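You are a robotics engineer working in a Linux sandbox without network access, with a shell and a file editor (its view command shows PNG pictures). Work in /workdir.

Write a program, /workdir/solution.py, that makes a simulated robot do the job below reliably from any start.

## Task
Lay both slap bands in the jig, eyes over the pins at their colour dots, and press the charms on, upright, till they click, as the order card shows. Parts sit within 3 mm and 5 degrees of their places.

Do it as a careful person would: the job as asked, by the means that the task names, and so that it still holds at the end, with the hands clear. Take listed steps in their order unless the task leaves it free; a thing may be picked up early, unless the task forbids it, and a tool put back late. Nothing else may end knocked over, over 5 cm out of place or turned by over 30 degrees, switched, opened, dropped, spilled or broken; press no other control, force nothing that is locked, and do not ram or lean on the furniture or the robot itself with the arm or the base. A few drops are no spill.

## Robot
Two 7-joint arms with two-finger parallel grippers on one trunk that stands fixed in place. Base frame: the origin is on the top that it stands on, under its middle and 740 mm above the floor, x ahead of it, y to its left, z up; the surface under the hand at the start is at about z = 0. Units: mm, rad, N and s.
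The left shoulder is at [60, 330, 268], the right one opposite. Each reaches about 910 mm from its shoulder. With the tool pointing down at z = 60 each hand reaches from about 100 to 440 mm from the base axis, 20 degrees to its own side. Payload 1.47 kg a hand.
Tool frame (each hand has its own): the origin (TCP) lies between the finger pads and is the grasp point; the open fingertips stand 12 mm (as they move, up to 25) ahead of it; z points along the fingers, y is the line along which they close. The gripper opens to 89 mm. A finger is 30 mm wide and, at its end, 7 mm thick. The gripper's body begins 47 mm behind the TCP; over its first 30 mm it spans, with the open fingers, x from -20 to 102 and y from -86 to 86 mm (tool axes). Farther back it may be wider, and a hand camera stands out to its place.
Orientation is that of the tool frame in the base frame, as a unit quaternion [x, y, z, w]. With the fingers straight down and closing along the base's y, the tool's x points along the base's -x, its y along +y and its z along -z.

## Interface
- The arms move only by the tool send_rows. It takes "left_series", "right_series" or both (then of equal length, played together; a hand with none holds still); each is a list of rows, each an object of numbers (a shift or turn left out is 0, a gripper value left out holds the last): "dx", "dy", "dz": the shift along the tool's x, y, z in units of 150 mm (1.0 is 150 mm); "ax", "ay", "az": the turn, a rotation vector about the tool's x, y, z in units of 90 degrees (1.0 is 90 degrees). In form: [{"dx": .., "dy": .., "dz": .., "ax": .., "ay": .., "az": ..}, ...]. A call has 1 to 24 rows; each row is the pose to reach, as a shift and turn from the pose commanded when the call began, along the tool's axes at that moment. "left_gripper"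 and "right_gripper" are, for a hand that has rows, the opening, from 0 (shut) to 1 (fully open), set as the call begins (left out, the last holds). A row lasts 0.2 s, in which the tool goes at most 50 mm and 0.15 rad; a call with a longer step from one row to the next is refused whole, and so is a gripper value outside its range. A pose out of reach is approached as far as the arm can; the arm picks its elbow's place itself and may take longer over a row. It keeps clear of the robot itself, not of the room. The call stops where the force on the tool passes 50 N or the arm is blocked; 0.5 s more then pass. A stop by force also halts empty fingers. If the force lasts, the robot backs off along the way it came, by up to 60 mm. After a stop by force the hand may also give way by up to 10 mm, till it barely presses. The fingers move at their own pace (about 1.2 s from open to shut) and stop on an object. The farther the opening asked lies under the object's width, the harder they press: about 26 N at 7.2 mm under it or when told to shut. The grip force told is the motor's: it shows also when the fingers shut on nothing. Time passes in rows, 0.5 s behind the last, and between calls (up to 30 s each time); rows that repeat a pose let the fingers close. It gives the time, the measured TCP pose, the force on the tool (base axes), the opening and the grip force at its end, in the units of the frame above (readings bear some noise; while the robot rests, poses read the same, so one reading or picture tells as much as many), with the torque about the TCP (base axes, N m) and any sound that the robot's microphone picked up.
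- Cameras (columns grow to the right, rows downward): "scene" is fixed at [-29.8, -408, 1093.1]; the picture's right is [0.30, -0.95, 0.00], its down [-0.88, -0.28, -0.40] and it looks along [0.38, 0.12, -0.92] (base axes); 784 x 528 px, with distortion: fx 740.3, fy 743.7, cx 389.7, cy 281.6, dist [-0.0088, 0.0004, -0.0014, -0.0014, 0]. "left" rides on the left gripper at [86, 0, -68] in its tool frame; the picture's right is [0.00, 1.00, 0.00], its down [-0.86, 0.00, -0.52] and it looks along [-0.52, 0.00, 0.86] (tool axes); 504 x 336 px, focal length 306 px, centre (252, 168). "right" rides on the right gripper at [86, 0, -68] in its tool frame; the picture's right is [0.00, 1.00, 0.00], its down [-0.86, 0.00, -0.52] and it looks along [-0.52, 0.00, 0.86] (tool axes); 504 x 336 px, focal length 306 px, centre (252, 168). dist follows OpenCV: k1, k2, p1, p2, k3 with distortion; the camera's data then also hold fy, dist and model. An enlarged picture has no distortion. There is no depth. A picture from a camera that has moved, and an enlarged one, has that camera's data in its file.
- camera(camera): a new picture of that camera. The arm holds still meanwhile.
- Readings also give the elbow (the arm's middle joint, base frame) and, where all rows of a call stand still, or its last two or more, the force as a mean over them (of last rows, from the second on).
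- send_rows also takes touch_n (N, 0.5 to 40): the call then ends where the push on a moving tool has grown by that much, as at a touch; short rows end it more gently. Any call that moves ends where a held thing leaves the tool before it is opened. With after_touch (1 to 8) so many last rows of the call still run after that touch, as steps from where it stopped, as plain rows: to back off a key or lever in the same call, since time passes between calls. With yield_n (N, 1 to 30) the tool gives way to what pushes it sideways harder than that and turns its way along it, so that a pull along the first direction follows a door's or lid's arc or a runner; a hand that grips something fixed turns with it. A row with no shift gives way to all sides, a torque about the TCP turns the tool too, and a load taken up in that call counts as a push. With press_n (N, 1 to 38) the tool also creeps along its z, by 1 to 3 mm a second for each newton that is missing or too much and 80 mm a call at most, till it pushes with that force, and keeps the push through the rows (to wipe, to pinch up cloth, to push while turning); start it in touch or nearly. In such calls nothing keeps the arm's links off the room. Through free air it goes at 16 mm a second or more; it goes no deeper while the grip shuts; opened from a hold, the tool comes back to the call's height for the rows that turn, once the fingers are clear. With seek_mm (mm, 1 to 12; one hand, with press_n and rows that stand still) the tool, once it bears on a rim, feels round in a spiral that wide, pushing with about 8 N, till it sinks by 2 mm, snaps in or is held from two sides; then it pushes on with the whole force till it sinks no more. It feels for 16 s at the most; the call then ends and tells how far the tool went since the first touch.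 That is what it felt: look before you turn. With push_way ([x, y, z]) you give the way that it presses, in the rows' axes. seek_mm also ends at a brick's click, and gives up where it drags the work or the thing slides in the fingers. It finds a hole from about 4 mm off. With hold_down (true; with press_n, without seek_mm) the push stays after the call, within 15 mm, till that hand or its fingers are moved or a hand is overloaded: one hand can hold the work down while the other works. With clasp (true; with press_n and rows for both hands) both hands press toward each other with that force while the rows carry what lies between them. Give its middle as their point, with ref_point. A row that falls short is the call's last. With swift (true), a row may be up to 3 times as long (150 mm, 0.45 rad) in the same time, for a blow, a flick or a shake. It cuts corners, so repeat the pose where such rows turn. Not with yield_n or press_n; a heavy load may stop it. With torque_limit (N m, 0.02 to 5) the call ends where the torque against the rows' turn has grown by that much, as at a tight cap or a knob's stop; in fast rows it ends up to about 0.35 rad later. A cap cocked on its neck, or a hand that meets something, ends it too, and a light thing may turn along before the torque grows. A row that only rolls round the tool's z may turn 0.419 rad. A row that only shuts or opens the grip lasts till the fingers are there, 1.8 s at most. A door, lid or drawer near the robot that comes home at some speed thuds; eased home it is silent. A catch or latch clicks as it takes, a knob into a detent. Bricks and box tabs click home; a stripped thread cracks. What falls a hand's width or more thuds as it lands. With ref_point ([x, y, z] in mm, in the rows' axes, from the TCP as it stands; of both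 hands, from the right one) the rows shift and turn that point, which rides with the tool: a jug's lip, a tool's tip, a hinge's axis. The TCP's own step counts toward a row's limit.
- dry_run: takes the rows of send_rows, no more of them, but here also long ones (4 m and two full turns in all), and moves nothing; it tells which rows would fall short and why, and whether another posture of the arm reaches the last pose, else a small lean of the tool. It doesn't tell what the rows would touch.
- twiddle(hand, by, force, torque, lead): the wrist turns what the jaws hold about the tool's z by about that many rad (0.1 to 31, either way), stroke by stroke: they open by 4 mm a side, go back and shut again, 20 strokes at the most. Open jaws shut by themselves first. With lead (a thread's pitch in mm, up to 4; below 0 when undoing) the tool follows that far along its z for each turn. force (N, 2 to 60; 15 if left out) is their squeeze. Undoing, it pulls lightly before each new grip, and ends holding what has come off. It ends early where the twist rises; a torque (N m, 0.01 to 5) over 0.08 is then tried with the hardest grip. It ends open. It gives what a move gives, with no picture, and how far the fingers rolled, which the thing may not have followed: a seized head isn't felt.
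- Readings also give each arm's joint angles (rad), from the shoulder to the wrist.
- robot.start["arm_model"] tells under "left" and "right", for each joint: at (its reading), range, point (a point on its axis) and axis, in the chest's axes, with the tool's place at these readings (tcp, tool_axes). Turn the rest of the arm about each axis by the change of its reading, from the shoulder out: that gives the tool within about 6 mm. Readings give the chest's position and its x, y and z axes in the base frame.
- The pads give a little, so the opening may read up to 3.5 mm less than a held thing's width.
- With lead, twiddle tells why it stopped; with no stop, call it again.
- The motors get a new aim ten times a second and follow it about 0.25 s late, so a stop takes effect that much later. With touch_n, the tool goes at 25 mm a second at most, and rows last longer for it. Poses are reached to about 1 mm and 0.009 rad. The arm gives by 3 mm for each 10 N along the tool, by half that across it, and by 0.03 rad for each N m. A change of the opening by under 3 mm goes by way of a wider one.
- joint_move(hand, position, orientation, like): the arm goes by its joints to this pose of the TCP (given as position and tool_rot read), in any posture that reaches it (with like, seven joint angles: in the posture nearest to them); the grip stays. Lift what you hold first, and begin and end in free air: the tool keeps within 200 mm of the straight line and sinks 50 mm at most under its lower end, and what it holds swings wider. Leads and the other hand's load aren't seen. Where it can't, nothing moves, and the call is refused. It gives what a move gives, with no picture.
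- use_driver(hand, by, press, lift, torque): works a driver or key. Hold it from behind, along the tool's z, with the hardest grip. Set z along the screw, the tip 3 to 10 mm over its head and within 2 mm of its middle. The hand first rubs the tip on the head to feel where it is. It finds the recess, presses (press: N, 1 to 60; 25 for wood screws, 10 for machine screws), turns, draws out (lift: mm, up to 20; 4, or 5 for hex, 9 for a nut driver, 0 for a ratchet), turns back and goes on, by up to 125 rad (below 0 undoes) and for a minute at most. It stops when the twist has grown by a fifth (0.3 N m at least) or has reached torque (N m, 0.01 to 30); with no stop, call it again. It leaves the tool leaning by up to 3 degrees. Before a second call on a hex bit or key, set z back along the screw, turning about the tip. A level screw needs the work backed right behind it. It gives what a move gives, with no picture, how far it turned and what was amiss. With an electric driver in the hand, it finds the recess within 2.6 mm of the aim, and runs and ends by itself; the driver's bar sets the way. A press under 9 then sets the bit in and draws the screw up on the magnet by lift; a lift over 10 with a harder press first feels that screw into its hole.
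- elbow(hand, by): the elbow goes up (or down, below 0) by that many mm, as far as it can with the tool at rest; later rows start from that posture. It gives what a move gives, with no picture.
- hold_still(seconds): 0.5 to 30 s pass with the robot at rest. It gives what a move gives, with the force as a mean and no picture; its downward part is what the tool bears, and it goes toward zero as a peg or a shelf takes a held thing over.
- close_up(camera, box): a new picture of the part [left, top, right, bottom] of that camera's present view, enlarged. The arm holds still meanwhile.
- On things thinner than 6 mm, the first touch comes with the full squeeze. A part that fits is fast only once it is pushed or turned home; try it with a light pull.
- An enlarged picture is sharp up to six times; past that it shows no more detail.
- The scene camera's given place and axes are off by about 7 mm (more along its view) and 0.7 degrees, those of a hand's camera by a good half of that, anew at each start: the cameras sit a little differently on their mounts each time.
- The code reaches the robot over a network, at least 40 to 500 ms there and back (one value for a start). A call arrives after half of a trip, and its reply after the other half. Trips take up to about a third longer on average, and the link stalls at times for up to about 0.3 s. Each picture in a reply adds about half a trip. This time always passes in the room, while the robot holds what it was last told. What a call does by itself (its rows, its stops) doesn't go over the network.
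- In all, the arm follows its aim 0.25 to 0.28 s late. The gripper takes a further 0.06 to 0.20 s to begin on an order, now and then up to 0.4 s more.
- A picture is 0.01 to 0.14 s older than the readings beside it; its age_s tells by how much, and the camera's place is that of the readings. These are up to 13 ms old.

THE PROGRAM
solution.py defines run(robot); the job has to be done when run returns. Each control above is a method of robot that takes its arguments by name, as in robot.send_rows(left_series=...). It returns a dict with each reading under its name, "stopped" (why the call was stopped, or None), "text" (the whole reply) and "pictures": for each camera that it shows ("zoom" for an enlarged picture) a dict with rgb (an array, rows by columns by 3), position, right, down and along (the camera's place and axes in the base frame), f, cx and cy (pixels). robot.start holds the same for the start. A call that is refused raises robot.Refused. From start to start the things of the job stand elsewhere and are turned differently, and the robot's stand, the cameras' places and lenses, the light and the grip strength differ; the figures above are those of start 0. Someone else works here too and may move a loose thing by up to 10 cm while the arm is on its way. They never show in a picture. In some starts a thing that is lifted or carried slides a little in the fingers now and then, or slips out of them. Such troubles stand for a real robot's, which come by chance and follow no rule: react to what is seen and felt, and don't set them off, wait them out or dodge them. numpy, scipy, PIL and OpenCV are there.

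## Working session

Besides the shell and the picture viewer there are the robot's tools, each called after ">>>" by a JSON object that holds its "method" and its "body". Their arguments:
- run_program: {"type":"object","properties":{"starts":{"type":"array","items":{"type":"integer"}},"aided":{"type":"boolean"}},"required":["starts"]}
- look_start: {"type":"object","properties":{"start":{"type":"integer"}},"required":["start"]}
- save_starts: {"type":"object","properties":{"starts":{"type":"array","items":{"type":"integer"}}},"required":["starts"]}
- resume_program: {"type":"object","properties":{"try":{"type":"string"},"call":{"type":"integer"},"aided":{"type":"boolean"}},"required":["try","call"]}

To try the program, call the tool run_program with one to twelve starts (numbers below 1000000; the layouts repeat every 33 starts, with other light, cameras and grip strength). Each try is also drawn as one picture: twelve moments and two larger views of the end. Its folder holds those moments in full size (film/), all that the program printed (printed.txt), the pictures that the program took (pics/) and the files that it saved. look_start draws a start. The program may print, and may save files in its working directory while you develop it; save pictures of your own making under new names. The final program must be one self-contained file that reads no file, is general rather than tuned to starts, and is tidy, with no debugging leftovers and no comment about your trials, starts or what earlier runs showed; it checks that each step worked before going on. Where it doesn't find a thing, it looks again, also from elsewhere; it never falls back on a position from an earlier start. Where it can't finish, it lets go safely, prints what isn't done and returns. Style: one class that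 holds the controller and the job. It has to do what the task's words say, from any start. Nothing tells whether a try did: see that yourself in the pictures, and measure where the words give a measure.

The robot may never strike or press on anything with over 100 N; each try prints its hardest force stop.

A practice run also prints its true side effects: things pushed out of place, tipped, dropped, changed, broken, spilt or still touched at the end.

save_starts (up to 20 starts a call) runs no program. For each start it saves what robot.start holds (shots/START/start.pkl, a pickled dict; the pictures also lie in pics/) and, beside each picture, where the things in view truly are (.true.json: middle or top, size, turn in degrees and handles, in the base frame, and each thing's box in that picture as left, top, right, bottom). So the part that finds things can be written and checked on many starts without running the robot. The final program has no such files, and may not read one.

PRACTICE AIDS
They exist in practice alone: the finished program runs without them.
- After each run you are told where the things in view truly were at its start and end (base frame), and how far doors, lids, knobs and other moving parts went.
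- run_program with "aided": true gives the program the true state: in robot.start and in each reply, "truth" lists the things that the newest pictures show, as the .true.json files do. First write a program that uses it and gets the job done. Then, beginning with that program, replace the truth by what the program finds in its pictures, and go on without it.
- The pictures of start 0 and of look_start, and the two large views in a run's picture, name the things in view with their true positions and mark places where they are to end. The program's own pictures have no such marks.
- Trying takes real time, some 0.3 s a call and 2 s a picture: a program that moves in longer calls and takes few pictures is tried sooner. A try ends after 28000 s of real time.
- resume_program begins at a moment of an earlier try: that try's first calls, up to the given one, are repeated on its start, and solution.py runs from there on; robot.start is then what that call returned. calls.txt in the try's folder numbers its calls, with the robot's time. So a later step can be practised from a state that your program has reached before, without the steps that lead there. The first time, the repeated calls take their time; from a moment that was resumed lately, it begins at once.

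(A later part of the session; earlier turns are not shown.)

```bash
cd /workdir; sed -n 331,600p src/h_job.py
```

```text
                continue
            self.hover(plan)
            if looks < 2:
                self.forget(charm)
                expected, charm, looks = charm.pose, self.measure_charm(charm.design, charm.pose[:3, 3]), looks + 1
                if charm is None:
                    self.leads.append(expected)
                    raise RuntimeError('a charm is no longer where it was seen')
                for slot in self.slots:
                    if slot.design is charm.design and not slot.charm and apart(self.slot_pose(slot), charm.pose) < 2.5:
                        slot.charm = charm
                        return
                self.charms.append(charm)
        raise RuntimeError('the charm could not be brought into a good grasp')

    def tip_plans(self, charm):
        """Ways to take a fallen charm and let it go on a free place, tipped toward lying face up."""
        obstacles, middle, lean = self.obstacles(charm), carry(charm.pose, CHARM_MIDDLE), tilt(charm.pose)
        if lean > np.pi - LEANING:
            turns, pitches, bite = np.arange(0, 360, 30), (-13, 64), (3, 0.2)
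        elif lean > rad(120):
            turns, pitches, bite = (0, 180), (0, 60), (4, 1.5)
        else:
            turns, pitches, bite = (0, 180), (0, 50), (5, 4.0)
        for hand, turn in product(SIDE, turns):
            grasp = tool(middle, facing(charm.pose) + rad(turn), rad(pitches[0]))
            grasp = grasp @ frame((bite[0], 0, bite[1] - tip_reach(CHARM_WIDTH)))
            cost = underfoot(grasp, obstacles) / 3 + 6 * (len(turns) == 2 and turn > 0)
            if self.within(hand, grasp, CHARM_OPENING, self.posture_for(hand, grasp)):
                releases = self.free_places(self.would_hold(grasp, charm), hand, self.workplace(hand), rad(pitches[1]))
                for release in islice(releases, 12):
                    yield from self.plans(hand, grasp, release, CHARM_OPENING, cost)

    def right_charm(self, charm):
        """Looks from two sides at a charm that has fallen on its edge or its face, and tips it on by a quarter turn."""
        views, ahead = [], facing(charm.pose)
        for turn in (0, np.pi):
            middle = carry(charm.pose, CHARM_MIDDLE)
            top = self.look_down_on(middle, 190, ahead + turn, 2 * np.pi, rad(-10))
            views.append(self.look(middle, 3.0))
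        charm.pose = find_fallen(views, middle)
        if charm.pose is None:
            raise RuntimeError('what seemed a fallen charm is none')
        lift = min(CHARM_LEVELS - CHARM_THICK - carry(charm.pose, CHARM_BODY)[:, 2].min(), key=abs)
        charm.pose = raised(charm.pose, lift * (abs(lift) < 3.4))
        charm.clutter = self.clutter(top, charm.pose)
        plan = self.choose(self.tip_plans(charm))
        if plan is None:
            raise LookupError('no hand can tip the fallen charm')
        self.hover(plan)
        self.forget(charm)
        self.take(charm.pose, CHARM_BODY, plan.grasp, CHARM_OPENING, CHARM_WIDTH)
        self.leads.append(self.set_down(plan.release))

    # ------------------------------------------------------------ putting charms on

    def find_stud(self, slot, held=None):
        """The pose in which this stud's charm is to end, from a picture of its band under the hand."""
        view = self.look()
        if held is not None:
            hide(view, carry(held, CHARM_BODY))
        found = self.laid_band(view, slot.lane)
        seat = level(carry(found.pose, (slot.x, 0, CHARM_THICK)), heading(found.pose))
        if found.agree[0] < 0.6 or found.score < 0.3 or apart(seat, self.slot_pose(slot)) > 4:
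            slot.lane.done = False
            raise RuntimeError('the band is not seen in its place')
        self.note_jig(frame(0.5 * (seat - self.slot_pose(slot))[:3, 3]) @ self.jig)
        return seat

    @staticmethod
    def askew(design, pose, seat):
        return wrap(heading(pose) - heading(seat), 2 * np.pi / design.folds)

    def measure_held(self, charm):
        """Measures how the charm sits in the fingers; if it has slid, its height and lean are left free."""
        guess = self.pose() @ self.held.grasp
        view = self.look(guess[:3, 3], 4.0)
        found = refit(view, charm, guess, (1.5, 1.5, .1, .5, .5, 4), (2.0, 1.2, 0.7, 0.5, 0.4))
        if not found.sure or found.score < 0.7 or apart(found.pose, guess) > 1.8:
            guesses = [frame(view.tool[:3, :3] @ slid) @ guess for slid in lattice((-4, 0, 4), [0], (0, 3))]
            found = max((refit(view, charm, pose, (3, 3, 3, 8, 8, 8)) for pose in guesses),
                        key=lambda result: result.score)
        if not found.sure or tilt(found.pose) > LEANING:
            raise RuntimeError('the charm has shifted in the fingers')
        self.held.grasp = inv(view.tool) @ found.pose
        return found.pose

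    def seat_charm(self, charm, plan):
        """Lowers the held charm onto its stud, upright, and lets go of it."""
        seated, self.stud = plan.release, plan.slot
        self.stud.clicked = False
        for _ in range(3):
            self.travel(raised(seated, 48), onward=seated)
            held = self.measure_held(charm)
            seat = self.find_stud(self.stud, held)
            charm.pose = level(seat[:3, 3], heading(held) - self.askew(charm.design, held, seat))
            seated = charm.pose @ inv(self.held.grasp)
            if underfoot(seated, self.jig_points(seat), 0.0):
                raise RuntimeError('the charm has turned in the fingers')
            self.move(raised(seated, 8), 15)
            self.settle(raised(seated, 8), [self.held.grasp[:3, 3]], 0.5)
            self.move(raised(seated, -0.5), 1.2, touch_n=4.0)
            if not self.stud.clicked and self.pose()[2, 3] - seated[2, 3] > 2.5:
                self.play({self.hand: [self.aim[self.hand]] * 2}, press_n=6.0, seek_mm=3.0)
            if self.stud.clicked or self.pose()[2, 3] - seated[2, 3] < 2.5:
                self.stud.charm = charm
                self.let_go()
                return
        raise RuntimeError('the charm did not go down over its stud')

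    def measure_on_stud(self, slot, seat):
        """By how much the charm on this stud stands askew, or None if it is not seen there."""
        charm, view = slot.charm, self.look(seat[:3, 3], 4.0)
        guesses = [level(seat[:3, 3], heading(charm.pose) + turn) for turn in rad([0, 12, -12, 24, -24, 36, -36])]
        found = max((refit(view, charm, pose, (2, 2, .3, .5, .5, 8)) for pose in guesses),
                    key=lambda result: result.likeness + result.score)
        if not found.sure or apart(found.pose, seat) > 3:
            return None
        flat = level(found.pose[:3, 3], heading(found.pose))
        flat = flat @ upright(view, flat @ charm.printed, charm.design)
        charm.pose = level((*flat[:2, 3], seat[2, 3]), heading(flat))
        return self.askew(charm.design, flat, seat)

    def twist(self, charm, hold, by):
        """Turns a charm on its stud."""
        start, end = (self.charm_grasp(charm.pose, heading(hold.grasp) + side * by / 2, hold.offset)
                      for side in (-1, 1))
        self.take(charm.pose, CHARM_BODY, start, CHARM_OPENING, CHARM_WIDTH)
        self.move(end @ inv(start) @ self.aim[self.hand], torque_limit=0.3)
        charm.pose = level(charm.pose[:3, 3], heading(charm.pose) + by)
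        self.let_go()

    def press(self, charm, hold, force):
        """Presses a charm down with the shut fingertips."""
        touching = tool(charm.pose[:3, 3], heading(hold.grasp)) @ frame((-0.4 * hold.offset, 0, -tip_reach(0)))
        self.move(raised(touching, 12), 15, opening=0.0)
        self.move(raised(touching, 3), 5)
        self.move(raised(touching, -force / 2.2), 1.5, touch_n=force)
        self.move(raised(self.aim[self.hand], 12), 6)

    def fasten(self, slot):
        """Sees to it that the charm on this stud stands upright and has clicked."""
        pushes, self.stud = list(PUSHES), slot
        for _ in range(8):
            hold = self.choose(self.holds(slot))
            if hold is None:
                raise LookupError('no hand reaches the charm on its stud')
            self.hover(hold, hold.grasp[2, 3] + 48)
            askew = self.measure_on_stud(slot, self.find_stud(slot))
            if askew is None:
                slot.charm = None
                self.leads.append(self.slot_pose(slot))
                raise RuntimeError('the charm is not seen on its stud')
            if abs(askew) > rad(2.6 if slot.clicked else 2.0):
                self.twist(slot.charm, hold, -np.clip(askew, -rad(24), rad(24)))
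            elif slot.clicked:
                slot.done, slot.failures = True, 0
                return
            elif pushes:
                self.press(slot.charm, hold, pushes.pop(0))
            else:
                break
        raise RuntimeError('the charm would not stand upright' if slot.clicked else 'the charm did not click')

    def next_charm(self, slots):
        """Deals with a charm that the order still needs: first one astray on the jig, then those for cramped studs."""
        def room(slot):
            return min(NEAR, *(norm(self.spoke(hand, self.slot_pose(slot))) for hand in SIDE))

        def rank(charm):
            return (not self.over_jig(charm.pose[:3, 3]),
                    min(room(slot) for slot in slots if slot.design is charm.design),
                    norm(self.spoke(self.hand, charm.pose)) > FAR,
                    apart(charm.pose, self.jig))

        charm = min((c for c in self.charms if any(slot.design is c.design for slot in slots)), key=rank, default=None)
        if self.fallen and self.tips < 2 * ATTEMPTS and (charm is None or self.over_jig(self.fallen[-1].pose[:3, 3])):
            self.tips += 1
            self.right_charm(self.fallen.pop())
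            return
        if charm is None:
            self.survey(for_charms=True)
            for slot in slots:
                slot.failures += 2 * all(other.design is not slot.design for other in self.charms)
            return
        slots = [slot for slot in slots if slot.design is charm.design]
        for slot in slots:
            slot.failures += 1
        self.bring_charm(charm, [slot for slot in slots if room(slot) == min(map(room, slots))])
        for slot in slots:
            slot.failures = 0

    # ------------------------------------------------------------ the whole job

    def step(self):
        """Does the next thing that is missing. Returns False when nothing is left that can be done."""
        lanes = [lane for lane in self.lanes if not lane.done and (lane.laid or lane.failures < ATTEMPTS)]
        slots = [slot for slot in self.slots if slot.lane.done and not slot.done and slot.failures < ATTEMPTS]
        loose = [slot for slot in slots if slot.charm]
        if not self.jig_known:
            self.find_jig()
        elif not self.slots:
            self.read_card()
        elif len(self.calibrated) < 2:
            self.calibrate(min(set(SIDE) - self.calibrated, key=lambda hand: hand != self.hand))
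        elif self.table is None:
            self.map_table()
        elif lanes:
            lanes[0].failures += not lanes[0].laid
            (self.check_band if lanes[0].laid else self.lay_band)(lanes[0])
        elif loose:
            loose[0].failures += 2
            self.fasten(loose[0])
        elif slots and self.leads:
            self.search(self.leads.pop()[:3, 3])
        elif slots:
            self.next_charm(slots)
        elif not self.reviewed:
            self.reviewed = True
            for part in self.lanes + self.slots:
                part.failures = 0
            for lane in self.lanes:
                lane.done = False
        else:
            return False
        return True

    def run(self):
        setbacks = record = 0
        while setbacks < 20:
            try:
                if not self.step():
                    break
            except Exception as trouble:
                print('Setback:', trouble)
                setbacks += 1
                self.recover()
                if isinstance(trouble, LookupError):
                    self.barred.clear()
            progress = sum(part.done for part in self.lanes + self.slots)
            if progress > record:
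                setbacks, record = 0, progress
        for hand in SIDE:
            try:
                self.park(hand)
            except Exception as trouble:
                print('While parking:', trouble)
        missing = [] if self.slots else ['reading the order card']
        missing += [f'band {index + 1}' for index, lane in enumerate(self.lanes) if not lane.done]
        missing += [f'charm {index % 7 + 1} of band {index // 7 + 1}'
                    for index, slot in enumerate(self.slots) if not slot.done]
        print('Not done: ' + ', '.join(missing) if missing else 'Both bands are laid and all charms are on.')


def run(robot):
    Bracelets(robot).run()
```

```bash
cd /workdir; cat src/c_survey.py src/d_card.py
```

```text
# ---------------------------------------------------------------- finding things on the table

MAP_STEP = 2.0
MAP = np.stack(np.meshgrid(np.arange(-40, 800, MAP_STEP), np.arange(-900, 900, MAP_STEP), indexing='ij'), -1)


def on_map(image, places):
    """Reads a map of the table at these places."""
    cells = (np.asarray(places, float)[..., :2] - MAP[0, 0]) / MAP_STEP
    return sample(image.astype(np.float32), cells[..., ::-1])


def mosaic(views, images, z):
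    """Lays one-channel images of the views onto the level z; each spot comes from its most central view."""
    points = np.dstack([MAP, np.full(MAP.shape[:2], z)])
    result, best = np.zeros((2,) + MAP.shape[:2], np.float32)
    for view, image in zip(views, images):
        pixels, _ = project(view, points)
        inside = sample(ndimage.distance_transform_edt(np.pad(view.clear, 1))[1:-1, 1:-1].astype(np.float32), pixels)
        better = inside > np.maximum(best, 1)
        result[better], best[better] = sample(image.astype(np.float32), pixels)[better], inside[better]
    return result


def has_hue(view, colour):
    way, chroma = colour[:3] - 1 / 3, view.tint[..., :3] - 1 / 3
    along = chroma @ way / (way @ way)
    across = norm(chroma - along[..., None] * way, axis=2)
    return (along > 0.55) & (across < 0.4 * along * norm(way)) & (view.clear > 0.5)


def bare_table(view, colour):
    """Where the view shows the table, whose colour is about this one."""
    chroma = cv2.GaussianBlur(view.tint, (0, 0), 1.0)[..., :3]
    alike = (norm(chroma - colour[:3], axis=2) < 0.05) & (view.clear > 0.5)
    return norm(chroma - np.median(chroma[alike], 0), axis=2) < 0.04 if alike.mean() > 0.02 else alike


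def colour_at(views, points):
    looks = [(view, project(view, points)[0]) for view in views]
    colours = np.vstack([sample(view.tint, pixels)[visible(view, pixels)] for view, pixels in looks])
    return np.median(colours, 0) if len(colours) else None


def spots(view, width, z):
    """Places and strengths of things about this wide that differ from all round them, clearest first."""
    size = width * view.f / (view.eye[2, 3] - z)
    colours = np.dstack([view.tint[..., 1:] * SHADED[1:], view.tint[..., 0], view.clear])
    weakest, ways = np.ones_like(view.clear), np.zeros_like(view.clear)
    for way in ring(0, 0, 0, size * 1.1, np.arange(0, 360, 15))[:, :2]:
        beside = cv2.warpAffine(colours, np.c_[np.eye(2), way], tuple(PICTURE))
        known = (beside[..., 4] * view.clear > 0.99).astype(np.float32)
        differs = np.minimum(norm((beside - colours)[..., :4], axis=2), 0.2) * known
        share, total = (cv2.GaussianBlur(image, (0, 0), size / 4) for image in (known, differs))
        weakest = np.where(share > 0.8, np.minimum(weakest, total / (share + 1e-6)), weakest)
        ways += share > 0.8
    strength = weakest * (ways > 13)
    rows, columns = np.nonzero((strength > 0.03) & (strength == ndimage.maximum_filter(strength, int(size * 1.3) | 1)))
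    order = np.argsort(-strength[rows, columns])
    return ground(view, np.c_[columns, rows][order], z), strength[rows, columns][order]


def locate_jig(views):
    """The jig's rough pose, from the pattern of its two dots and four guides."""
    found = np.vstack([spots(view, 11.0, JIG_TOP)[0] for view in views])[:, :2]
    marks = np.vstack([DOTS, GUIDES])[:, :2]
    gaps = norm(found[:, None] - found, axis=2)
    guesses = []
    for a, b in product(marks[:2], marks[2:]):
        for i, j in zip(*np.nonzero(np.abs(gaps - norm(b - a)) < 9)):
            yaw = np.arctan2(*(found[j] - found[i])[::-1]) - np.arctan2(*(b - a)[::-1])
            turn = np.array([[np.cos(yaw), np.sin(yaw)], [-np.sin(yaw), np.cos(yaw)]])
            centre = (found[i] + found[j] - (a + b) @ turn) / 2
            misses = norm((marks @ turn + centre)[:, None] - found, axis=2).min(1)
            between = (np.abs((found - centre) @ turn.T) < (125, 12)).all(1).sum()
            guesses.append((np.minimum(misses, 12).sum() + 4 * between, *centre, yaw))
    poses = []
    for _, x, y, yaw in sorted(guesses):
        if len(poses) < 8 and all(norm(p[:2, 3] - (x, y)) > 8 or abs(wrap(heading(p) - yaw)) > 0.1 for p in poses):
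            poses.append(level((x, y, JIG_TOP), yaw))
    fits = [fit([view], JIG, pose, (9, 9, 5, .3, .3, 3), (10, 7, 4, 3)) for pose in poses for view in views]
    return max(fits, key=lambda result: result.agree[1:] @ (result.seen[1:] > 5) + result.agree[0], default=None)


def band_guesses(views, colour):
    """Rough poses of the long, narrow things of this colour, the longest first."""
    top = REST_TOP + BAND_THICK
    mask = ndimage.binary_fill_holes(mosaic(views, [has_hue(view, colour) for view in views], top) > 0.5)
    labels, _ = ndimage.label(mask)
    guesses = []
    for label in 1 + np.nonzero(np.bincount(labels.ravel())[1:] * MAP_STEP ** 2 > 1500)[0]:
        places = MAP[labels == label]
        way = np.linalg.eigh(np.cov(places.T))[1][:, 1]
        along = (places - places.mean(0)) @ way
        width = np.sqrt(12) * np.std(places @ (way[1], -way[0]))
        if 90 < np.ptp(along) < 270 and 15 < width < 40:
            middle = places.mean(0) + way * (along.max() + along.min()) / 2
            guesses.append((np.ptp(along), level((*middle, top), np.arctan2(way[1], way[0]))))
    return [pose for _, pose in sorted(guesses, key=lambda guess: -guess[0])]


def end_marks(band):
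    """How many points of a band's fit lie on either of its ends; without them it could be off by a stud."""
    return [(band.matched[:, 0] * side > 111).sum() for side in (1, -1)]


def locate_band(view, colour):
    """The pose of the band of this colour, face up or face down, where the view shows both its ends; else None."""
    guesses = [at_height(view, guess, z) @ level((0, 0, 0), turn)
               for guess, z, turn in product(band_guesses([view], colour)[:2], (BAND_THICK, JIG_TOP), (0, np.pi))]
    for model, roll, play in ((BAND, 0.0, 2), (BAND_BACK, np.pi, 15)):
        fits = [fit([view], model, guess @ frame(turn=(roll, 0, 0)), (6, 6, 8, play, 4, 3), (6, 4, 2.5, 1.5, 1))
                for guess in guesses]
        fits = [found for found in fits if min(end_marks(found)) >= 5 and found.agree[0] > 0.7 and found.score > 0.55]
        if fits:
            return max(fits, key=lambda result: result.score).pose
    return None


def laid_flat(view, pose, levels):
    """The pose put onto the nearest of these levels, if it about lies there."""
    z = min(levels, key=lambda height: abs(height - pose[2, 3]))
    if abs(z - pose[2, 3]) > 3.5 or abs(pose[2, 0]) > rad(2) or tilt(pose) > LEANING:
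        return pose
    return level(at_height(view, pose, z)[:3, 3], heading(pose))


# ---------------------------------------------------------------- the order card

CARD_PITCH, CARD_ROW, CARD_DISC = 48.7, 48.1, 20.6
CARD_FACE = lattice((-199, 221), (-133, 167), [0])
DISC = Thing(body=np.vstack([ring(0, 0, 0, 25, np.arange(45, 140, 15) + half) for half in (0, 180)]),
             parts=[outline(ring(0, 0, 0, CARD_DISC, np.arange(0, 360, 5)), hole=True)])
SIGN_SCALE = 0.86 * CHARM_WIDTH / 2 / CARD_DISC
FACE_STEP = 0.125
FACE = np.dstack(np.meshgrid(*[np.arange(-72, 73) * FACE_STEP] * 2) + (np.zeros((145, 145)),))
FACE_RADIUS = norm(FACE, axis=2)


def card_guesses(views, colours):
    """The places where much of both lanes' colours is seen together, the likeliest first."""
    masks = [mosaic(views, [has_hue(view, colour) for view in views], 90.0) for colour in colours]
    density = np.prod([cv2.GaussianBlur(mask, (0, 0), 70 / MAP_STEP) + 0.003 for mask in masks], 0)
    places = []
    for _ in range(3):
        way = MAP - MAP.reshape(-1, 2)[np.argmax(density)]
        places.append(np.average(MAP, (0, 1), (sum(masks) + 1e-9) * (norm(way * (2, 1), axis=2) < 300)))
        density[norm(way, axis=2) < 400] = 0
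    return places


def strip_marks(view, colour):
    """Pixels of the eye and of the seven discs on the card's strip of this colour, or None."""
    _, labels, stats, _ = cv2.connectedComponentsWithStats(has_hue(view, colour).astype(np.uint8))
    for label in 1 + np.argsort(-stats[1:, cv2.CC_STAT_AREA])[:3]:
        strip = (labels == label).astype(np.uint8)
        hull = cv2.fillConvexPoly(np.zeros_like(strip), cv2.convexHull(cv2.findNonZero(strip)), 1)
        room = cv2.GaussianBlur(ndimage.distance_transform_edt((hull > strip) & (view.clear > 0.5)), (0, 0), 1.0)
        holes = []
        for _ in range(8):
            row, column = np.unravel_index(np.argmax(room), room.shape)
            holes.append((column, row, room[row, column]))
            cv2.circle(room, (int(column), int(row)), int(1.45 * room[row, column]) + 1, 0.0, -1)
        holes = np.array(holes)
        holes = holes[np.argsort(norm(holes[:, :2] - holes[-1, :2], axis=1))]
        steps = np.maximum(norm(np.diff(holes[:, :2], axis=0), axis=1), 1)
        discs = holes[1:, 2] / steps
        if steps.min() > 8 and 0.25 < discs.min() and discs.max() < 0.6 and 0.04 < holes[0, 2] / steps[0] < 0.22:
            return holes[:, :2]
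    return None


def planar_poses(view, points, pixels):
    """The poses of a flat pattern that bring its points onto these pixels, with their misses, best first."""
    flat = (np.asarray(pixels, float) - view.centre) / view.f
    _, turns, shifts, misses = cv2.solvePnPGeneric(points, flat, np.eye(3), None, flags=cv2.SOLVEPNP_IPPE)
    return [(view.eye @ frame(shift.ravel(), turn.ravel()), float(miss[0]) * view.f)
            for turn, shift, miss in zip(turns, shifts, misses) if np.isfinite(turn).all()]


def locate_card(view, colours):
    """The card's pose and, for each lane's colour, the places of its seven discs on the card."""
    strips = [strip_marks(view, colour) for colour in colours]
    if any(strip is None for strip in strips):
        return None
    along, across = strips[0][-1] - strips[0][0], strips[0][3] - strips[1][3]
    upper = np.sign(along[1] * across[0] - along[0] * across[1])
    rows = [lattice((np.arange(8) - 3.5) * CARD_PITCH, [side * upper * CARD_ROW], [0]) for side in (1, -1)]
    for pose, miss in planar_poses(view, np.vstack(rows), np.vstack(strips))[:1]:
        if miss < 1.2:
            return pose, [row[1:] for row in rows]
    return None


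def read_design(view, guess):
    """The sign on the card's disc at about this pose, as it looks on a charm."""
    disc = fit([view], DISC, guess, (3, 3, 8, 1.5, 1.5, .001), (3, 2, 1, 1))
    if disc.score < 0.6 or disc.seen[0] < 0.8 * len(trace(view, disc.pose, DISC.parts[0])[0]):
        return None
    face = cv2.GaussianBlur(sample(view.rgb, project(view, carry(disc.pose, FACE / SIGN_SCALE))[0]), (0, 0), 0.8)
    edge = CARD_DISC * SIGN_SCALE
    paint = np.median(face[(FACE_RADIUS > 0.8 * edge) & (FACE_RADIUS < 0.88 * edge)], 0)
    differs = norm(face - paint, axis=2) * (FACE_RADIUS < 0.88 * edge)
    mask = differs > 0.5 * np.percentile(differs[FACE_RADIUS < 0.88 * edge], 92)
    ink = np.median(face[ndimage.binary_erosion(mask, iterations=2)], 0)
    fine = cv2.resize(differs.astype(np.float32), None, fx=4, fy=4, interpolation=cv2.INTER_CUBIC)
    sign, parts = (fine > 0.5 * norm(ink - paint)).astype(np.uint8), []
    for contour in cv2.findContours(sign, cv2.RETR_LIST, cv2.CHAIN_APPROX_NONE)[0]:
        if len(contour) > 60:
            smooth = ndimage.gaussian_filter1d(contour[:, 0].astype(float), 4, axis=0, mode='wrap')[::4]
            points = ((smooth + 0.5) / 4 - 0.5) * FACE_STEP + FACE[0, 0, :2]
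            parts.append(outline(np.c_[points, np.zeros(len(points))], convex=False))
    free = (ndimage.distance_transform_edt(~mask) * FACE_STEP > 0.8) & (FACE_RADIUS < 7.5)
    design = Thing(mask=mask.astype(np.float32), contrast=ink - paint, parts=parts, body=FACE[free][::37])
    design.rosette, design.middle, design.stretch = rosette(design.mask)
    inked = FACE[mask]
    design.shape = (np.vstack([part.points for part in parts]) - inked.mean(0)) / np.sqrt(inked.var(0).sum())
    folds = [n for n in range(1, 9) if mismatch(design, design, 2 * np.pi / n) < 0.1]
    design.round = len(folds) == 8
    design.folds = 2 if design.round else max(folds)
    return design


def mismatch(a, b, turn=0.0):
    """About the widest gap between the outlines of two designs, as a share of their size."""
    gaps = norm(a.shape[:, None] - carry(level((0, 0, 0), turn), b.shape), axis=2)
    return max(np.percentile(gaps.min(axis), 97) for axis in (0, 1))


def same_colours(a, b):
    """Whether two contrasts of sign against ground agree in sense and hue."""
    hue_a, hue_b = a - a.mean(), b - b.mean()
    return a.mean() * b.mean() > 0 and hue_a @ hue_b > 0.8 * norm(hue_a) * norm(hue_b) and norm(hue_a) > 0.06 * norm(a)
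```

```bash
cd /workdir; cat src/e_charm.py; cat /tmp/dbg.py; cat dev/tail.py | head -120
```

```text
# ---------------------------------------------------------------- charms

ROSETTE_RADII = np.arange(0.1, 3.0, 0.14)
ROSETTE_TURNS = np.arange(0, 360, 3)


def rosette(mask):
    """A shape in polar form with its slant and size taken out, and the middle and stretch that do so."""
    pixels = np.argwhere(mask > 0.5)[:, ::-1]
    middle = pixels.mean(0)
    values, axes = np.linalg.eigh(np.cov(pixels.T) + np.eye(2) / 12)
    stretch = axes * np.sqrt(values) @ axes.T
    polar = ROSETTE_RADII[:, None, None] * ring(0, 0, 0, 1, ROSETTE_TURNS)[:, :2]
    return sample(mask, middle + polar @ stretch), middle, stretch


def likeness(view, pose, design):
    """How well the picture shows this design on a charm at this pose, from 0 to 1."""
    inside = FACE_RADIUS < 8.0
    pixels, depth = project(view, carry(pose, FACE))
    inside &= visible(view, pixels)
    if inside.sum() < 8000:
        return 0.0
    soft = cv2.GaussianBlur(design.mask, (0, 0), 1.0 + 0.8 * depth.mean() / view.f / FACE_STEP)
    shading = np.c_[np.ones(inside.sum()), FACE[inside][:, :2]]
    both = np.c_[soft[inside], sample(view.rgb, pixels)[inside]]
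    both -= shading @ np.linalg.lstsq(shading, both, rcond=None)[0]
    sign, seen = both[:, 0], both[:, 1:]
    contrast = sign @ seen / (sign @ sign)
    if not same_colours(contrast, design.contrast):
        return 0.0
    return float(np.corrcoef(sign, seen @ contrast)[0, 1])


def sign_guesses(view, designs, size):
    """Rough poses of all shapes in the view that look like one of the designs; size is pixels per mm."""
    lab = cv2.cvtColor(cv2.GaussianBlur(view.rgb, (0, 0), max(0.6, 0.13 * size)) / 255, cv2.COLOR_RGB2Lab)
    channels = (lab[..., 0] * 2.55, lab[..., 1] * 2 + 110, lab[..., 2] * 2 + 100)
    finder = cv2.MSER_create(3, int(12 * size ** 2), int(140 * size ** 2), 0.5, 0.02)
    regions = [region for channel in channels
               for region in finder.detectRegions(np.clip(channel, 0, 255).astype(np.uint8))[0]]
    spectra = np.conj(np.fft.rfft([d.rosette * ROSETTE_RADII[:, None] for d in designs]))
    areas = np.array([d.rosette.sum(1) @ ROSETTE_RADII for d in designs])
    corners = lattice((-5, 5), (-5, 5), [0])
    guesses = []
    for region in regions:
        low = region.min(0) - 1
        if np.ptp(region, axis=0).max() > 22 * size:
            continue
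        mask = np.zeros(np.ptp(region, axis=0)[::-1] + 3, np.float32)
        mask[tuple((region - low).T[::-1])] = 1
        polar, middle, stretch = rosette(mask[::-1].copy())
        common = np.fft.irfft((spectra * np.fft.rfft(polar)).sum(1))
        shares = common / (areas[:, None] + polar.sum(1) @ ROSETTE_RADII - common)
        for index in np.nonzero(shares.max(1) > max(0.62, shares.max() - 0.08))[0]:
            design = designs[index]
            spokes = ((corners - FACE[0, 0])[:, :2] / FACE_STEP - design.middle) @ inv(design.stretch)
            near = np.nonzero(shares[index] > shares[index].max() - 0.05)[0]
            turns = Rotation.from_euler('z', ROSETTE_TURNS[near, None], degrees=True).as_matrix()[:, :2, :2]
            pixels = (middle + spokes @ turns.transpose(0, 2, 1) @ stretch) * (1, -1) + low + (0, len(mask) - 1)
            flat = ground(view, pixels, CHARM_THICK)[..., :2]
            sides = np.linalg.svd(np.stack([flat[:, 2] - flat[:, 0], flat[:, 1] - flat[:, 0]], 1), compute_uv=False)
            skew = 1 - sides[:, 1] / sides[:, 0]
            choice = np.argmin(skew) if skew.min() < 0.06 else np.argmax(shares[index, near])
            guesses.append(Thing(share=shares[index].max(), design=design, pixels=pixels[choice]))
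    guesses.sort(key=lambda guess: -guess.share)
    kept = []
    for guess in guesses:
        twins = [k for k in kept if k.design is guess.design and norm((k.pixels - guess.pixels).mean(0)) < 5 * size]
        if len(twins) < 2 and all(norm(k.pixels - guess.pixels, axis=1).max() > 0.8 * size for k in twins):
            kept.append(guess)
    return [(k.design, pose) for k in kept for pose, _ in planar_poses(view, corners, k.pixels) if tilt(pose) < FALLEN]


def upright(view, pose, design):
    """The turn that a fitted pose still lacks. A ring shows its top only in that its hole is slightly oval."""
    if not design.round:
        return np.eye(4)
    hole = min(norm(part.points, axis=1).mean() for part in design.parts)
    polar = (hole + np.linspace(-1.1, 1.1, 45))[:, None, None] * ring(0, 0, 0, 1, ROSETTE_TURNS)
    seen = sample(view.rgb, project(view, carry(pose, polar))[0]) @ design.contrast
    paint, ink = seen[:7].mean(0), seen[-7:].mean(0)
    printed = sample(design.mask, (polar - FACE[0, 0])[..., :2] / FACE_STEP)
    seen, printed = (np.fft.fft(image.sum(0))[2] for image in ((seen - paint) / np.maximum(ink - paint, 1), printed))
    return level((0, 0, 0), -np.angle(seen * printed.real) / 2)


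def fit_charm(view, design, guess, spread):
    pose = fit([view], design, guess, spread, (1.0, 0.7, 0.5, 0.4)).pose
    return Thing(design=design, pose=pose, score=likeness(view, pose, design))


def recognise(view, designs, distance):
    """The charms of these designs in the view, which lie at about this distance, the surest first."""
    found = []
    for design, guess in sign_guesses(view, designs, view.f / distance):
        if abs(guess[2, 3] - 15) < 0.3 * distance and likeness(view, guess, design) > 0.6:
            found.append(fit_charm(view, design, guess, (30, 30, 30, 15, 15, 15)))
    charms = []
    for charm in sorted(found, key=lambda c: 0.02 * tilt(c.pose) - c.score):
        charm.pixel = project(view, charm.pose[:3, 3])[0]
        sure = charm.score > (0.85 if tilt(charm.pose) < 2 * LEANING else 0.93)
        if sure and all(norm(charm.pixel - c.pixel) > 9 * view.f / distance for c in charms):
            charms.append(charm)
    return charms


def find_rim(view, sign):
    """Fits the charm's body round a sign at this pose, which may lie nearer or farther than it seems."""
    eye = view.eye[:3, 3]
    rims = [trace(view, sign, part) for part in RIM.parts]
    points, ways = (np.vstack([rim[k][::3] for rim in rims]) for k in (0, 1))
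    weights = np.concatenate([np.full(len(rim[0][::3]), part.weight) for rim, part in zip(rims, RIM.parts)])
    ratios = np.arange(0.93, 1.13, 0.008)
    shifts = lattice(*[np.arange(-0.8, 0.9, 0.2)] * 2, [0]) @ sign[:3, :3].T
    middles = (eye + ratios[:, None, None] * (sign[:3, 3] - eye) + shifts).reshape(-1, 3)
    colours = cv2.GaussianBlur(view.tint * SHADED, (0, 0), 1.0)
    pixels, onward = (project(view, middles[:, None] + (points + step * ways) @ sign[:3, :3].T)[0]
                      for step in (0, 0.15))
    across = (onward - pixels)[..., ::-1] * (-1, 1)
    steps = np.minimum(norm(sample(colours, pixels + across) - sample(colours, pixels - across), axis=2), 0.08)
    pose = sign.copy()
    pose[:3, 3] = middles[np.argmax(steps * visible(view, pixels + across) * visible(view, pixels - across) @ weights)]
    rim = fit([view], RIM, pose, (1, 1, 2, .001, .001, .001), (0.4, 0.35))
    return Thing(pose=rim.pose, sign=sign, agree=rim.agree)


def size_up(view, charm):
    """Measures a recognised charm. Its rim tells its distance and middle and, where the sign does not, its lean."""
    design, sign, eye = charm.design, charm.pose, view.eye[:3, 3]
    if tilt(sign) < LEANING:
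        sign = fit_charm(view, design, level(sign[:3, 3], heading(sign)), (9, 9, 9, .2, .2, 60)).pose
    rim = find_rim(view, sign @ upright(view, sign, design))
    if rim.agree[0] < 0.75:
        turns = np.vstack([ring(0, 0, 0, rad(lean), np.arange(0, 360, 400 / lean)) for lean in (10, 20, 30)])
        signs = [fit_charm(view, design, rim.sign @ frame(turn=turn), (9, 9, 30, 1, 1, 9)) for turn in turns]
        rims = [find_rim(view, other.pose) for other in signs if other.score > charm.score - 0.015]
        better = [other for other in rims if other.agree[0] > rim.agree[0] + 0.2]
        rim = max([rim] + better, key=lambda result: result.agree @ (2, 1))
    ratio = (rim.pose[:3, 3] - eye) @ rim.sign[:3, 2] / ((rim.sign[:3, 3] - eye) @ rim.sign[:3, 2])
    printed = np.diag([ratio, ratio, ratio, 1.0])
    printed[:3, 3] = carry(inv(rim.pose), eye + ratio * (rim.sign[:3, 3] - eye))
    parts = [outline(carry(printed, part.points), convex=False) for part in design.parts]
    return Thing(design=design, pose=rim.pose, printed=printed, score=charm.score,
                 model=Thing(body=carry(printed, design.body), parts=parts + RIM.parts, contrast=design.contrast))


def refit(view, charm, guess, spread, reaches=(2.5, 1.5, 1, 0.6, 0.4)):
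    """Fits a measured charm anew near a pose, and tells how surely its sign is seen there."""
    found = fit([view], charm.model, guess, spread, reaches)
    found.pose = found.pose @ upright(view, found.pose @ charm.printed, charm.design)
    found.likeness = likeness(view, found.pose @ charm.printed, charm.design)
    found.sure = max(found.likeness, found.agree[:-len(RIM.parts)].mean()) > 0.75
    return found


def markings(views, face):
    """Above 0 where the views show a sign on this face of a charm, below 0 where they show the hole underneath."""
    marks = []
    for view in views:
        way = carry(inv(face), view.eye[:3, 3])
        pixels = project(view, carry(face, FACE))[0]
        annulus = (FACE_RADIUS > 4.5) & (FACE_RADIUS < 7.5) & visible(view, pixels)
        if way[2] > 0.3 * norm(way) and annulus.sum() > 4000:
            colours = cv2.GaussianBlur(np.log(sample(view.rgb, pixels) + 10), (0, 0), 2.0)
            colours -= np.median(colours[annulus], 0)
            marks.append(2 * np.percentile(norm(colours[annulus], axis=1), 90) + np.median(colours[FACE_RADIUS < 2]))
    return np.mean(marks) if marks else 0.0


def find_fallen(views, place):
    """The pose of a charm at about this place that stands on its edge or lies on its face, or None.

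    One view tells little of its height; several also show its hole, and may disagree a little.
    """
    def merit(result):
        sunk = max(0.0, -8 - carry(result.pose, CHARM_BODY)[:, 2].min())
        return result.score - 0.05 * len(views) * abs(np.sin(2 * tilt(result.pose))) - several * sunk / 15

    several = len(views) > 1
    model = BLANK if several else Thing(body=BLANK.body, parts=BLANK.parts[:1])
    leans, fits = [(0, 0), *product([35], range(0, 360, 60)), *product([90], range(0, 180, 20))], []
    for spread, reaches, needed in ((6, (5, 3, 2, 1, 0.6), 0.5), (2, (1.5, 1, 0.6), 0.8)):
        for lean, yaw in leans:
            drop = 4 * (several and spread > 2 and not lean)
            guess = level(place - (0, 0, drop), rad(yaw)) @ frame(turn=(0, rad(lean), 0)) @ frame(-CHARM_MIDDLE)
            fits.append(fit(views, model, guess, [spread] * 3 + [12, 12, .001], reaches, several))
        body = max(fits, key=merit)
        if body.agree[0] < needed:
            return None
        place = carry(body.pose, CHARM_MIDDLE)
    pose = fit(views, model, body.pose, (3, 3, 3, 2, 2, .001), (1.5, 1)).pose
    upper, lower = sorted((pose, pose @ frame(2 * CHARM_MIDDLE, (np.pi, 0, 0))), key=tilt)
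    if tilt(upper) < FALLEN:
        return lower if markings(views, upper) < 0 else None
    return max(upper, lower, key=lambda face: markings(views, face))
import sys; sys.path.insert(0,'/workdir/dev')
from replay import *
def replay(run,sol,setup):
    g=load(sol); os.makedirs('/tmp/rp_'+run,exist_ok=True); os.chdir('/tmp/rp_'+run); F=Fake(run)
    class Rec(g['_Rec']):
        def __init__(s,robot): s.r=robot;s.start=robot.start;s.Refused=Refused;s.f=open('/dev/null','wb');s.n=0
    g['_Rec']=Rec; so=sys.stdout; setup(g,F)
    try: g['run'](F)
    except Done as x: print(x,file=so)
    sys.stdout=so; return g
def pack(v): return dict(rgb=v.rgb.astype(np.uint8),eye=v.eye,f=v.f,centre=v.centre,clear=v.clear.astype(np.uint8))


# ---- development recorder ----
import pickle as _pk, sys as _sys, time as _time, traceback as _tb
def _six(T): return ' '.join(f'{v:.1f}' for v in [*T[:3,3]])+f' y{np.degrees(heading(T)):.2f} t{np.degrees(min(tilt(T),np.pi-tilt(T))):.1f}'
_SKIP=('play','move','look','run','step','_step','call','go','try_routes','<genexpr>','<listcomp>','fit','fit_band','laid_band','_wrapped','<module>','_refit')
def _who(n=2): return '/'.join([f.name for f in _tb.extract_stack()[:-1] if f.name not in _SKIP][-n:])
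class _Rec:
    def __init__(s,robot):
        s.r=robot;s.start=robot.start;s.Refused=robot.Refused;s.f=open('rec.pkl','wb');s.n=0;s.t0=_time.time();_pk.dump(('start',{},dict(robot.start)),s.f)
    def __getattr__(s,name):
        def call(**k):
            s.n+=1;st=_who()
            try: r=getattr(s.r,name)(**k)
            except s.Refused as x:
                print(f'#{s.n} {name} REFUSED {st} {x}');_pk.dump((name,k,str(x)),s.f);raise
            _pk.dump((name,k,{a:b for a,b in dict(r).items() if a!='pictures' or name=='close_up'}),s.f);s.f.flush()
            ex=[l[:260] for l in r['text'].split('\n') if l and not l.startswith(('time','left_','right_','chest','head')) and 'allow a turn' not in l]
            if name=='send_rows':
                o={a:b for a,b in k.items() if 'series' not in a}
                print(f"#{s.n} t{r['time']} {st} "+' '.join(f"{h[0].upper()}{len(k[h+'_series'])} {r[h+'_position']} F{r[h+'_wrist_force']} w{r[h+'_width']}" for h in SIDE if h+'_series' in k),{a.split('_')[-1] if 'grip' in a else a:round(b,2) for a,b in o.items()} or '',ex or '')
            elif name=='joint_move':
                print(f"#{s.n} t{r['time']} JOINT {_who(3)} {k['hand']} like{np.round(k['like'],1).tolist()} got{np.round(r[k['hand']+'_joint angles'],1).tolist()}",ex or '')
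            elif name=='dry_run':
                if 'short' in r['text']: print(f'#{s.n} dry {st}',ex)
            else: print(f"#{s.n} pic {st} {k.get('camera')} {k.get('box')}")
            return r
        return call
_fit,_size=fit,size_up
def fit(views,model,*a,**k):
    r=_fit(views,model,*a,**k);who=_who(1)
    if who not in('fit_charm','size_up','read_design','locate_band','locate_jig','measure_on_stud','find_fallen','find_rim','refit'):
        print(f"   fit {who} {'JIG' if model is JIG else 'BAND' if hasattr(model,'colour') else 'charm'} {_six(r.pose)} d{np.round(carry(inv(a[0]),r.pose[:3,3]),1)} s{r.score:.2f} {np.round(r.agree,1).tolist()}"+(f' seat {_six(r.seat)}' if k.get('calibrate') else ''))
    return r
def _idx(d): return [x is d for x in _job.designs].index(True)
def size_up(view,charm):
    r=_size(view,charm);print(f"   charm {_idx(charm.design)} {_six(r.pose)} s{r.score:.3f} k{r.printed[0,0]:.3f} {np.round(r.printed[:2,3],2)}");return r
_ff,_refit=find_fallen,refit
def find_fallen(views,place):
    r=_ff(views,place)
    if r is not None: print(f"   FALLEN {len(views)} {np.round(carry(r,CHARM_MIDDLE),1)} tilt{np.degrees(tilt(r)):.0f} facing{np.degrees(facing(r)):.0f} marks {markings(views,r):.2f} {markings(views,r@frame(2*CHARM_MIDDLE,(np.pi,0,0))):.3f}")
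    return r
def refit(view,charm,guess,*a):
    r=_refit(view,charm,guess,*a)
    if 'measure_on_stud' not in _who(1): print(f"   refit {_six(r.pose)} d{np.round(carry(inv(guess),r.pose[:3,3]),1)} s{r.score:.2f} like{r.likeness:.2f} {np.round(r.agree,1).tolist()}")
    return r
def _spy(name,show):
    old=getattr(Bracelets,name)
    def _wrapped(self,*a,**k):
        t=_time.process_time();r=old(self,*a,**k);print(f'   {name}',show(self,r,*a),f'cpu{_time.process_time()-t:.1f}');return r
    setattr(Bracelets,name,_wrapped)
_slot=lambda s,slot:[x is slot for x in s.slots].index(True)
_spy('measure_on_stud',lambda s,r,slot,seat:f'slot{_slot(s,slot)} d{_idx(slot.design)} '+('UNSEEN' if r is None else f'askew{np.degrees(r):.2f} off{np.round(carry(inv(s.slot_pose(slot)),slot.charm.pose[:3,3])[:2],1)} clicked{slot.clicked}'))
_spy('plan_charm',lambda s,r,c,slots:f"d{_idx(c.design)} {r.hand} p{r.posture} cost{r.cost:.1f} {'slot%d'%_slot(s,r.slot) if r.slot else 'RELAY'} {_six(r.grasp)} > {_six(r.release)}")
_spy('find_band',lambda s,r,lane:_six(r))
_spy('check_band',lambda s,r,lane:lane.done)
_spy('survey',lambda s,r,*a:sorted(_idx(c.design) for c in s.charms))
_oldstep=Bracelets.step
def _step(self):
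    try: return _oldstep(self)
    except (RuntimeError,LookupError) as x:
        if type(x) in (IndexError,KeyError): print("BUG",_tb.format_exc())
        raise
    except Exception:
        print('BUG',_tb.format_exc());raise
Bracelets.step=_step
def run(robot):
    global _job
    out=_sys.stdout;_sys.stdout=open('log.txt','w',buffering=1);t0=_time.time()
    try:
        _job=Bracelets(_Rec(robot));_job.run()
    except Exception:
        print(_tb.format_exc())
    print('real',round(_time.time()-t0),'sim',_job.now['time'])
    _sys.stdout=out
    L=open('log.txt').read().split('\n');print('\n'.join(l[:110] for l in L[:-3] if l.startswith(('Setback','While')))[-400:]);print('\n'.join(L[-3:]))
```

```bash
cd /workdir; grep -h "fit calibrate" runs/02[1256]_*/log.txt | python3 -c "
import sys,re,numpy as np
R=[]
for l in sys.stdin:
    t=l.split()
    z=float(t[5]); i=t.index('seat'); s=[float(x) for x in t[i+1:i+4]]
    R.append([z]+s)
R=np.array(R);print(len(R),R.mean(0).round(2),R.std(0).round(2),np.abs(R-R.mean(0)).max(0).round(1))
print(np.corrcoef(R[:,0],R[:,3])[0,1], np.polyfit(R[:,3],R[:,0],1))
print(R[np.argsort(R[:,3])][[0,1,2,3,4,-5,-4,-3,-2,-1]])
"; grep -n "fit calibrate\|check_band " runs/026_start104/log.txt | cut -c1-200
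```

```text
68 [19.81 -0.27 -0.06 -1.85] [0.36 2.75 2.44 5.21] [ 1.5  5.8  6.  12.6]
-0.11015914750006028 [-7.50978742e-03  1.97920003e+01]
[[ 21.3  -0.6  -3.3 -12.3]
 [ 20.7   1.8  -5.1 -11.7]
 [ 20.3   3.3  -1.5 -11.2]
 [ 19.9   2.5  -6.1 -11.2]
 [ 19.4  -2.8   1.5 -10.4]
 [ 20.   -5.8   1.9   7.2]
 [ 19.5   0.9  -4.5   7.7]
 [ 19.9   1.8  -1.6   7.9]
 [ 20.    0.3  -0.9   8.6]
 [ 20.2  -1.4  -0.6  10.8]]
45:   fit calibrate JIG 302.7 -149.4 20.1 y-89.60 t0.0 d[ 2.  -3.8  0.1] s0.77 [0.5, 0.7, 0.9, 0.8, 0.8, 0.7, 0.9] seat -1.1 -2.3 0.3 y-0.18 t0.5
59:   fit calibrate JIG 302.9 -149.6 21.3 y-89.70 t0.0 d[0.2 0.2 1.3] s0.91 [0.8, 0.9, 0.9, 0.9, 0.9, 0.9, 1.0] seat -0.6 -3.3 -12.3 y-0.20 t0.3
109:   fit check_band BAND 338.1 -149.7 23.1 y-89.58 t0.0 d[-0.1 -0.7  0.1] s0.57 [0.9, 0.5, 0.4, 0.6, 0.5, 0.6, 0.6, 0.6, 0.5]
114:   fit check_band BAND 340.0 -149.8 23.2 y-89.66 t0.0 d[-0.2  1.   0.2] s0.75 [0.9, 0.7, 0.6, 0.6, 1.0, 1.0, 0.8, 0.7, 0.6]
115:   fit check_band BAND 339.0 -149.5 25.3 y-89.63 t2.6 d[-0.5 -0.   2.3] s0.60 [1.0, 0.8, 0.5, 0.6, 0.5, 0.4, 0.5, 0.6, 0.5]
116:   check_band False cpu0.2
153:   fit check_band BAND 338.0 -149.3 23.1 y-89.68 t0.0 d[-0.4 -0.4  0.1] s0.54 [0.9, 0.5, 0.5, 0.5, 0.6, 0.4, 0.6, 0.4, 0.5]
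158:   fit check_band BAND 340.0 -149.1 23.3 y-89.73 t0.0 d[-0.4  1.4  0.3] s0.79 [0.9, 0.8, 0.6, 0.8, 1.0, 1.0, 0.8, 0.7, 0.7]
159:   fit check_band BAND 339.0 -149.1 25.3 y-89.72 t2.4 d[-0.4  0.3  2.3] s0.60 [1.0, 0.8, 0.6, 0.6, 0.4, 0.5, 0.5, 0.4, 0.5]
160:   check_band False cpu0.2
186:   fit check_band BAND 337.5 -148.6 23.1 y-89.48 t0.0 d[-0.4 -0.6  0.1] s0.46 [0.9, 0.4, 0.5, 0.4, 0.3, 0.4, 0.3, 0.4, 0.4]
191:   fit check_band BAND 339.8 -148.7 23.2 y-89.48 t0.0 d[-0.5  1.2  0.2] s0.78 [0.9, 0.8, 0.8, 0.8, 0.9, 0.9, 0.7, 0.6, 0.6]
192:   fit check_band BAND 338.5 -148.5 25.6 y-89.49 t3.5 d[-0.7 -0.1  2.6] s0.52 [1.0, 0.8, 0.5, 0.4, 0.5, 0.5, 0.4, 0.3, 0.4]
193:   check_band False cpu0.2
219:   fit check_band BAND 336.8 -148.6 23.1 y-89.53 t0.0 d[-0.2 -1.1  0.1] s0.56 [0.9, 0.5, 0.5, 0.5, 0.5, 0.4, 0.6, 0.6, 0.6]
224:   fit check_band BAND 339.2 -148.6 23.2 y-89.55 t0.0 d[-0.4  0.5  0.2] s0.66 [0.9, 0.5, 0.6, 0.7, 0.8, 0.8, 0.6, 0.6, 0.5]
225:   fit check_band BAND 337.9 -148.4 25.8 y-89.54 t2.2 d[-0.6 -0.7  2.8] s0.57 [1.0, 0.8, 0.5, 0.5, 0.5, 0.4, 0.4, 0.5, 0.5]
226:   check_band False cpu0.2
252:   fit check_band BAND 336.5 -148.2 23.1 y-89.53 t0.0 d[-0.3 -1.1  0.1] s0.56 [0.9, 0.7, 0.5, 0.6, 0.6, 0.3, 0.5, 0.5, 0.5]
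257:   fit check_band BAND 338.7 -148.3 23.3 y-89.49 t0.0 d[-0.5  0.5  0.3] s0.78 [0.9, 0.8, 0.8, 0.9, 0.8, 1.0, 0.7, 0.6, 0.6]
258:   fit check_band BAND 337.6 -148.0 25.5 y-89.51 t2.5 d[-0.8 -0.6  2.5] s0.58 [1.0, 0.8, 0.4, 0.7, 0.5, 0.5, 0.5, 0.5, 0.5]
259:   check_band False cpu0.2
285:   fit check_band BAND 336.8 -148.1 23.1 y-89.37 t0.0 d[-0.3 -0.9  0.1] s0.52 [0.9, 0.4, 0.4, 0.5, 0.6, 0.3, 0.5, 0.5, 0.5]
290:   fit check_band BAND 339.3 -148.3 23.2 y-89.29 t0.0 d[-0.4  1.   0.2] s0.70 [0.9, 0.8, 0.6, 0.7, 0.8, 0.8, 0.8, 0.6, 0.6]
291:   fit check_band BAND 338.0 -147.9 25.8 y-89.33 t2.2 d[-0.8 -0.3  2.8] s0.45 [1.0, 0.8, 0.3, 0.3, 0.4, 0.3, 0.4, 0.2, 0.2]
292:   check_band False cpu0.1
339:   fit check_band BAND 266.1 -148.2 23.2 y-89.26 t0.0 d[-0.  -0.5  0.2] s0.79 [1.0, 0.7, 0.8, 0.7, 1.0, 0.7, 1.0, 0.7, 0.8]
344:   fit check_band BAND 266.4 -148.6 23.3 y-89.29 t0.0 d[-0.1  0.1  0.3] s0.84 [1.0, 0.8, 0.6, 0.8, 0.8, 0.8, 0.9, 0.9, 0.9]
345:   check_band True cpu0.1
714:   fit check_band BAND 337.9 -148.1 23.3 y-89.17 t0.0 d[-0.1 -0.5  0.3] s0.78 [0.9, 0.6, 0.7, 0.7, 1.0, 1.0, 0.8, 0.8, 0.7]
719:   fit check_band BAND 338.6 -148.2 23.2 y-89.20 t0.0 d[-0.1  0.3  0.2] s0.85 [1.0, 0.8, 0.7, 0.8, 0.8, 0.9, 1.0, 0.9, 0.9]
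720:   check_band True cpu0.1
725:   fit check_band BAND 266.8 -148.5 23.2 y-89.24 t0.0 d[-0.2 -0.2  0.2] s0.69 [1.0, 0.4, 0.0, 0.0, 0.0, 0.0, 0.0, 0.0, 0.0]
730:   fit check_band BAND 267.2 -148.9 23.2 y-89.24 t0.0 d[-0.2  0.6  0.2] s0.87 [1.0, 0.8, 0.0, 0.0, 0.0, 0.0, 0.0, 0.0, 0.0]
794:   check_band True cpu1.3
```

```bash
cd /workdir; cat dev/replay.py; cat dev/an.py; cat /tmp/ed.py
```

```text
import sys,pickle,os,re
import numpy as np
class Refused(Exception): pass
class Done(BaseException): pass
class Fake:
    Refused=Refused
    def __init__(s,run):
        s.f=open(f'/workdir/runs/{run}/rec.pkl','rb');s.start=pickle.load(s.f)[2];s.n=0
    def __getattr__(s,name):
        def call(**k):
            try: e=pickle.load(s.f)
            except EOFError: raise Done('end')
            s.n+=1
            if e[0]!=name: raise Done(f'diverged at {s.n}: {e[0]} vs {name}')
            if isinstance(e[2],str): raise Refused(e[2])
            return e[2]
        return call
def load(path):
    g={'__name__':'sol'};exec(compile(open(path).read(),path,'exec'),g);return g
import sys,re,glob
for d in sorted(glob.glob(f'/workdir/runs/{sys.argv[1]}_start*')):
    L=open(d+'/log.txt').read().split('\n')
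    T='\n'.join(L)
    c=lambda p:len(re.findall(p,T))
    ask=[abs(float(x)) for x in re.findall(r'askew(-?[\d.]+)',T)]
    fs=[float(x) for x in re.findall(r'fit find_stud BAND .* s([\d.]+) ',T)]
    print('==',d.split('/')[-1],L[-2],'|',L[-3][:60],f"| survey {c('   survey ')} joint {c('JOINT')} refused {c('REFUSED')} relay {c('bring_charm/set_down')} seek {c('seek_mm')} press {c('fasten/press .*touch_n')} twist {c('torque_limit')} bandtry {c('seat_band .*touch_n')} chkF {c('check_band False')} pop {c('pop')} minstud {min(fs,default=0)}")
    for i,l in enumerate(L):
        if l.startswith(('Setback','While','BUG')): print('    ',i+1,l[:100])
def sub(f,a,b,n=1):
    f='/workdir/src/'+f;s=open(f).read(); assert s.count(a)==n,(f,a,s.count(a)); open(f,'w').write(s.replace(a,b))
def between(f,a,b,new):
    f='/workdir/src/'+f;s=open(f).read(); assert s.count(a)==1,(f,a,s.count(a));i=s.index(a);j=s.index(b,i+1) if b else len(s);open(f,'w').write(s[:i]+new+s[j:])
```

```bash
cd /workdir; ls runs/026_start104 runs/026_start104/* | head -30; head -c 1500 runs/026_start104/printed.txt; ls /tmp/*.py | head -80
```

```text
runs/026_start104/calls.txt
runs/026_start104/film.png
runs/026_start104/log.txt
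runs/026_start104/printed.txt
runs/026_start104/rec.pkl
runs/026_start104/solution.py

runs/026_start104:
calls.txt
film
film.png
log.txt
pics
printed.txt
rec.pkl
solution.py

runs/026_start104/film:
00_0s.png
01_39s.png
02_85s.png
03_128s.png
04_183s.png
05_254s.png
06_399s.png
07_552s.png
08_682s.png
09_799s.png
10_985s.png
11_1148s.png

Both bands are laid and all charms are on.
real 1434 sim 1148.1

/tmp/a.py
/tmp/c1.py
/tmp/c2.py
/tmp/c3.py
/tmp/clean.py
/tmp/col.py
/tmp/col2.py
/tmp/col3.py
/tmp/col4.py
/tmp/dbg.py
/tmp/e1.py
/tmp/e10.py
/tmp/e11.py
/tmp/e12.py
/tmp/e13.py
/tmp/e14.py
/tmp/e15.py
/tmp/e2.py
/tmp/e3.py
/tmp/e4.py
/tmp/e5.py
/tmp/e6.py
/tmp/e7.py
/tmp/e8.py
/tmp/e9.py
/tmp/ed.py
/tmp/f1.py
/tmp/ffl.py
/tmp/l1.py
/tmp/l2.py
/tmp/l3.py
/tmp/m5.py
/tmp/m6.py
/tmp/m7.py
/tmp/m8.py
/tmp/o1.py
/tmp/o2.py
/tmp/o3.py
/tmp/o4.py
/tmp/q1.py
/tmp/q2.py
/tmp/s1.py
/tmp/s2.py
/tmp/show.py
/tmp/sol025.py
/tmp/sol026.py
/tmp/sol18.py
/tmp/sol21.py
/tmp/sol22.py
/tmp/t1.py
/tmp/t2.py
/tmp/t3.py
/tmp/t4.py
/tmp/t5.py
/tmp/t6.py
/tmp/t7.py
/tmp/t8.py
/tmp/t9.py
/tmp/undef.py
/tmp/v1.py
/tmp/v2.py
```

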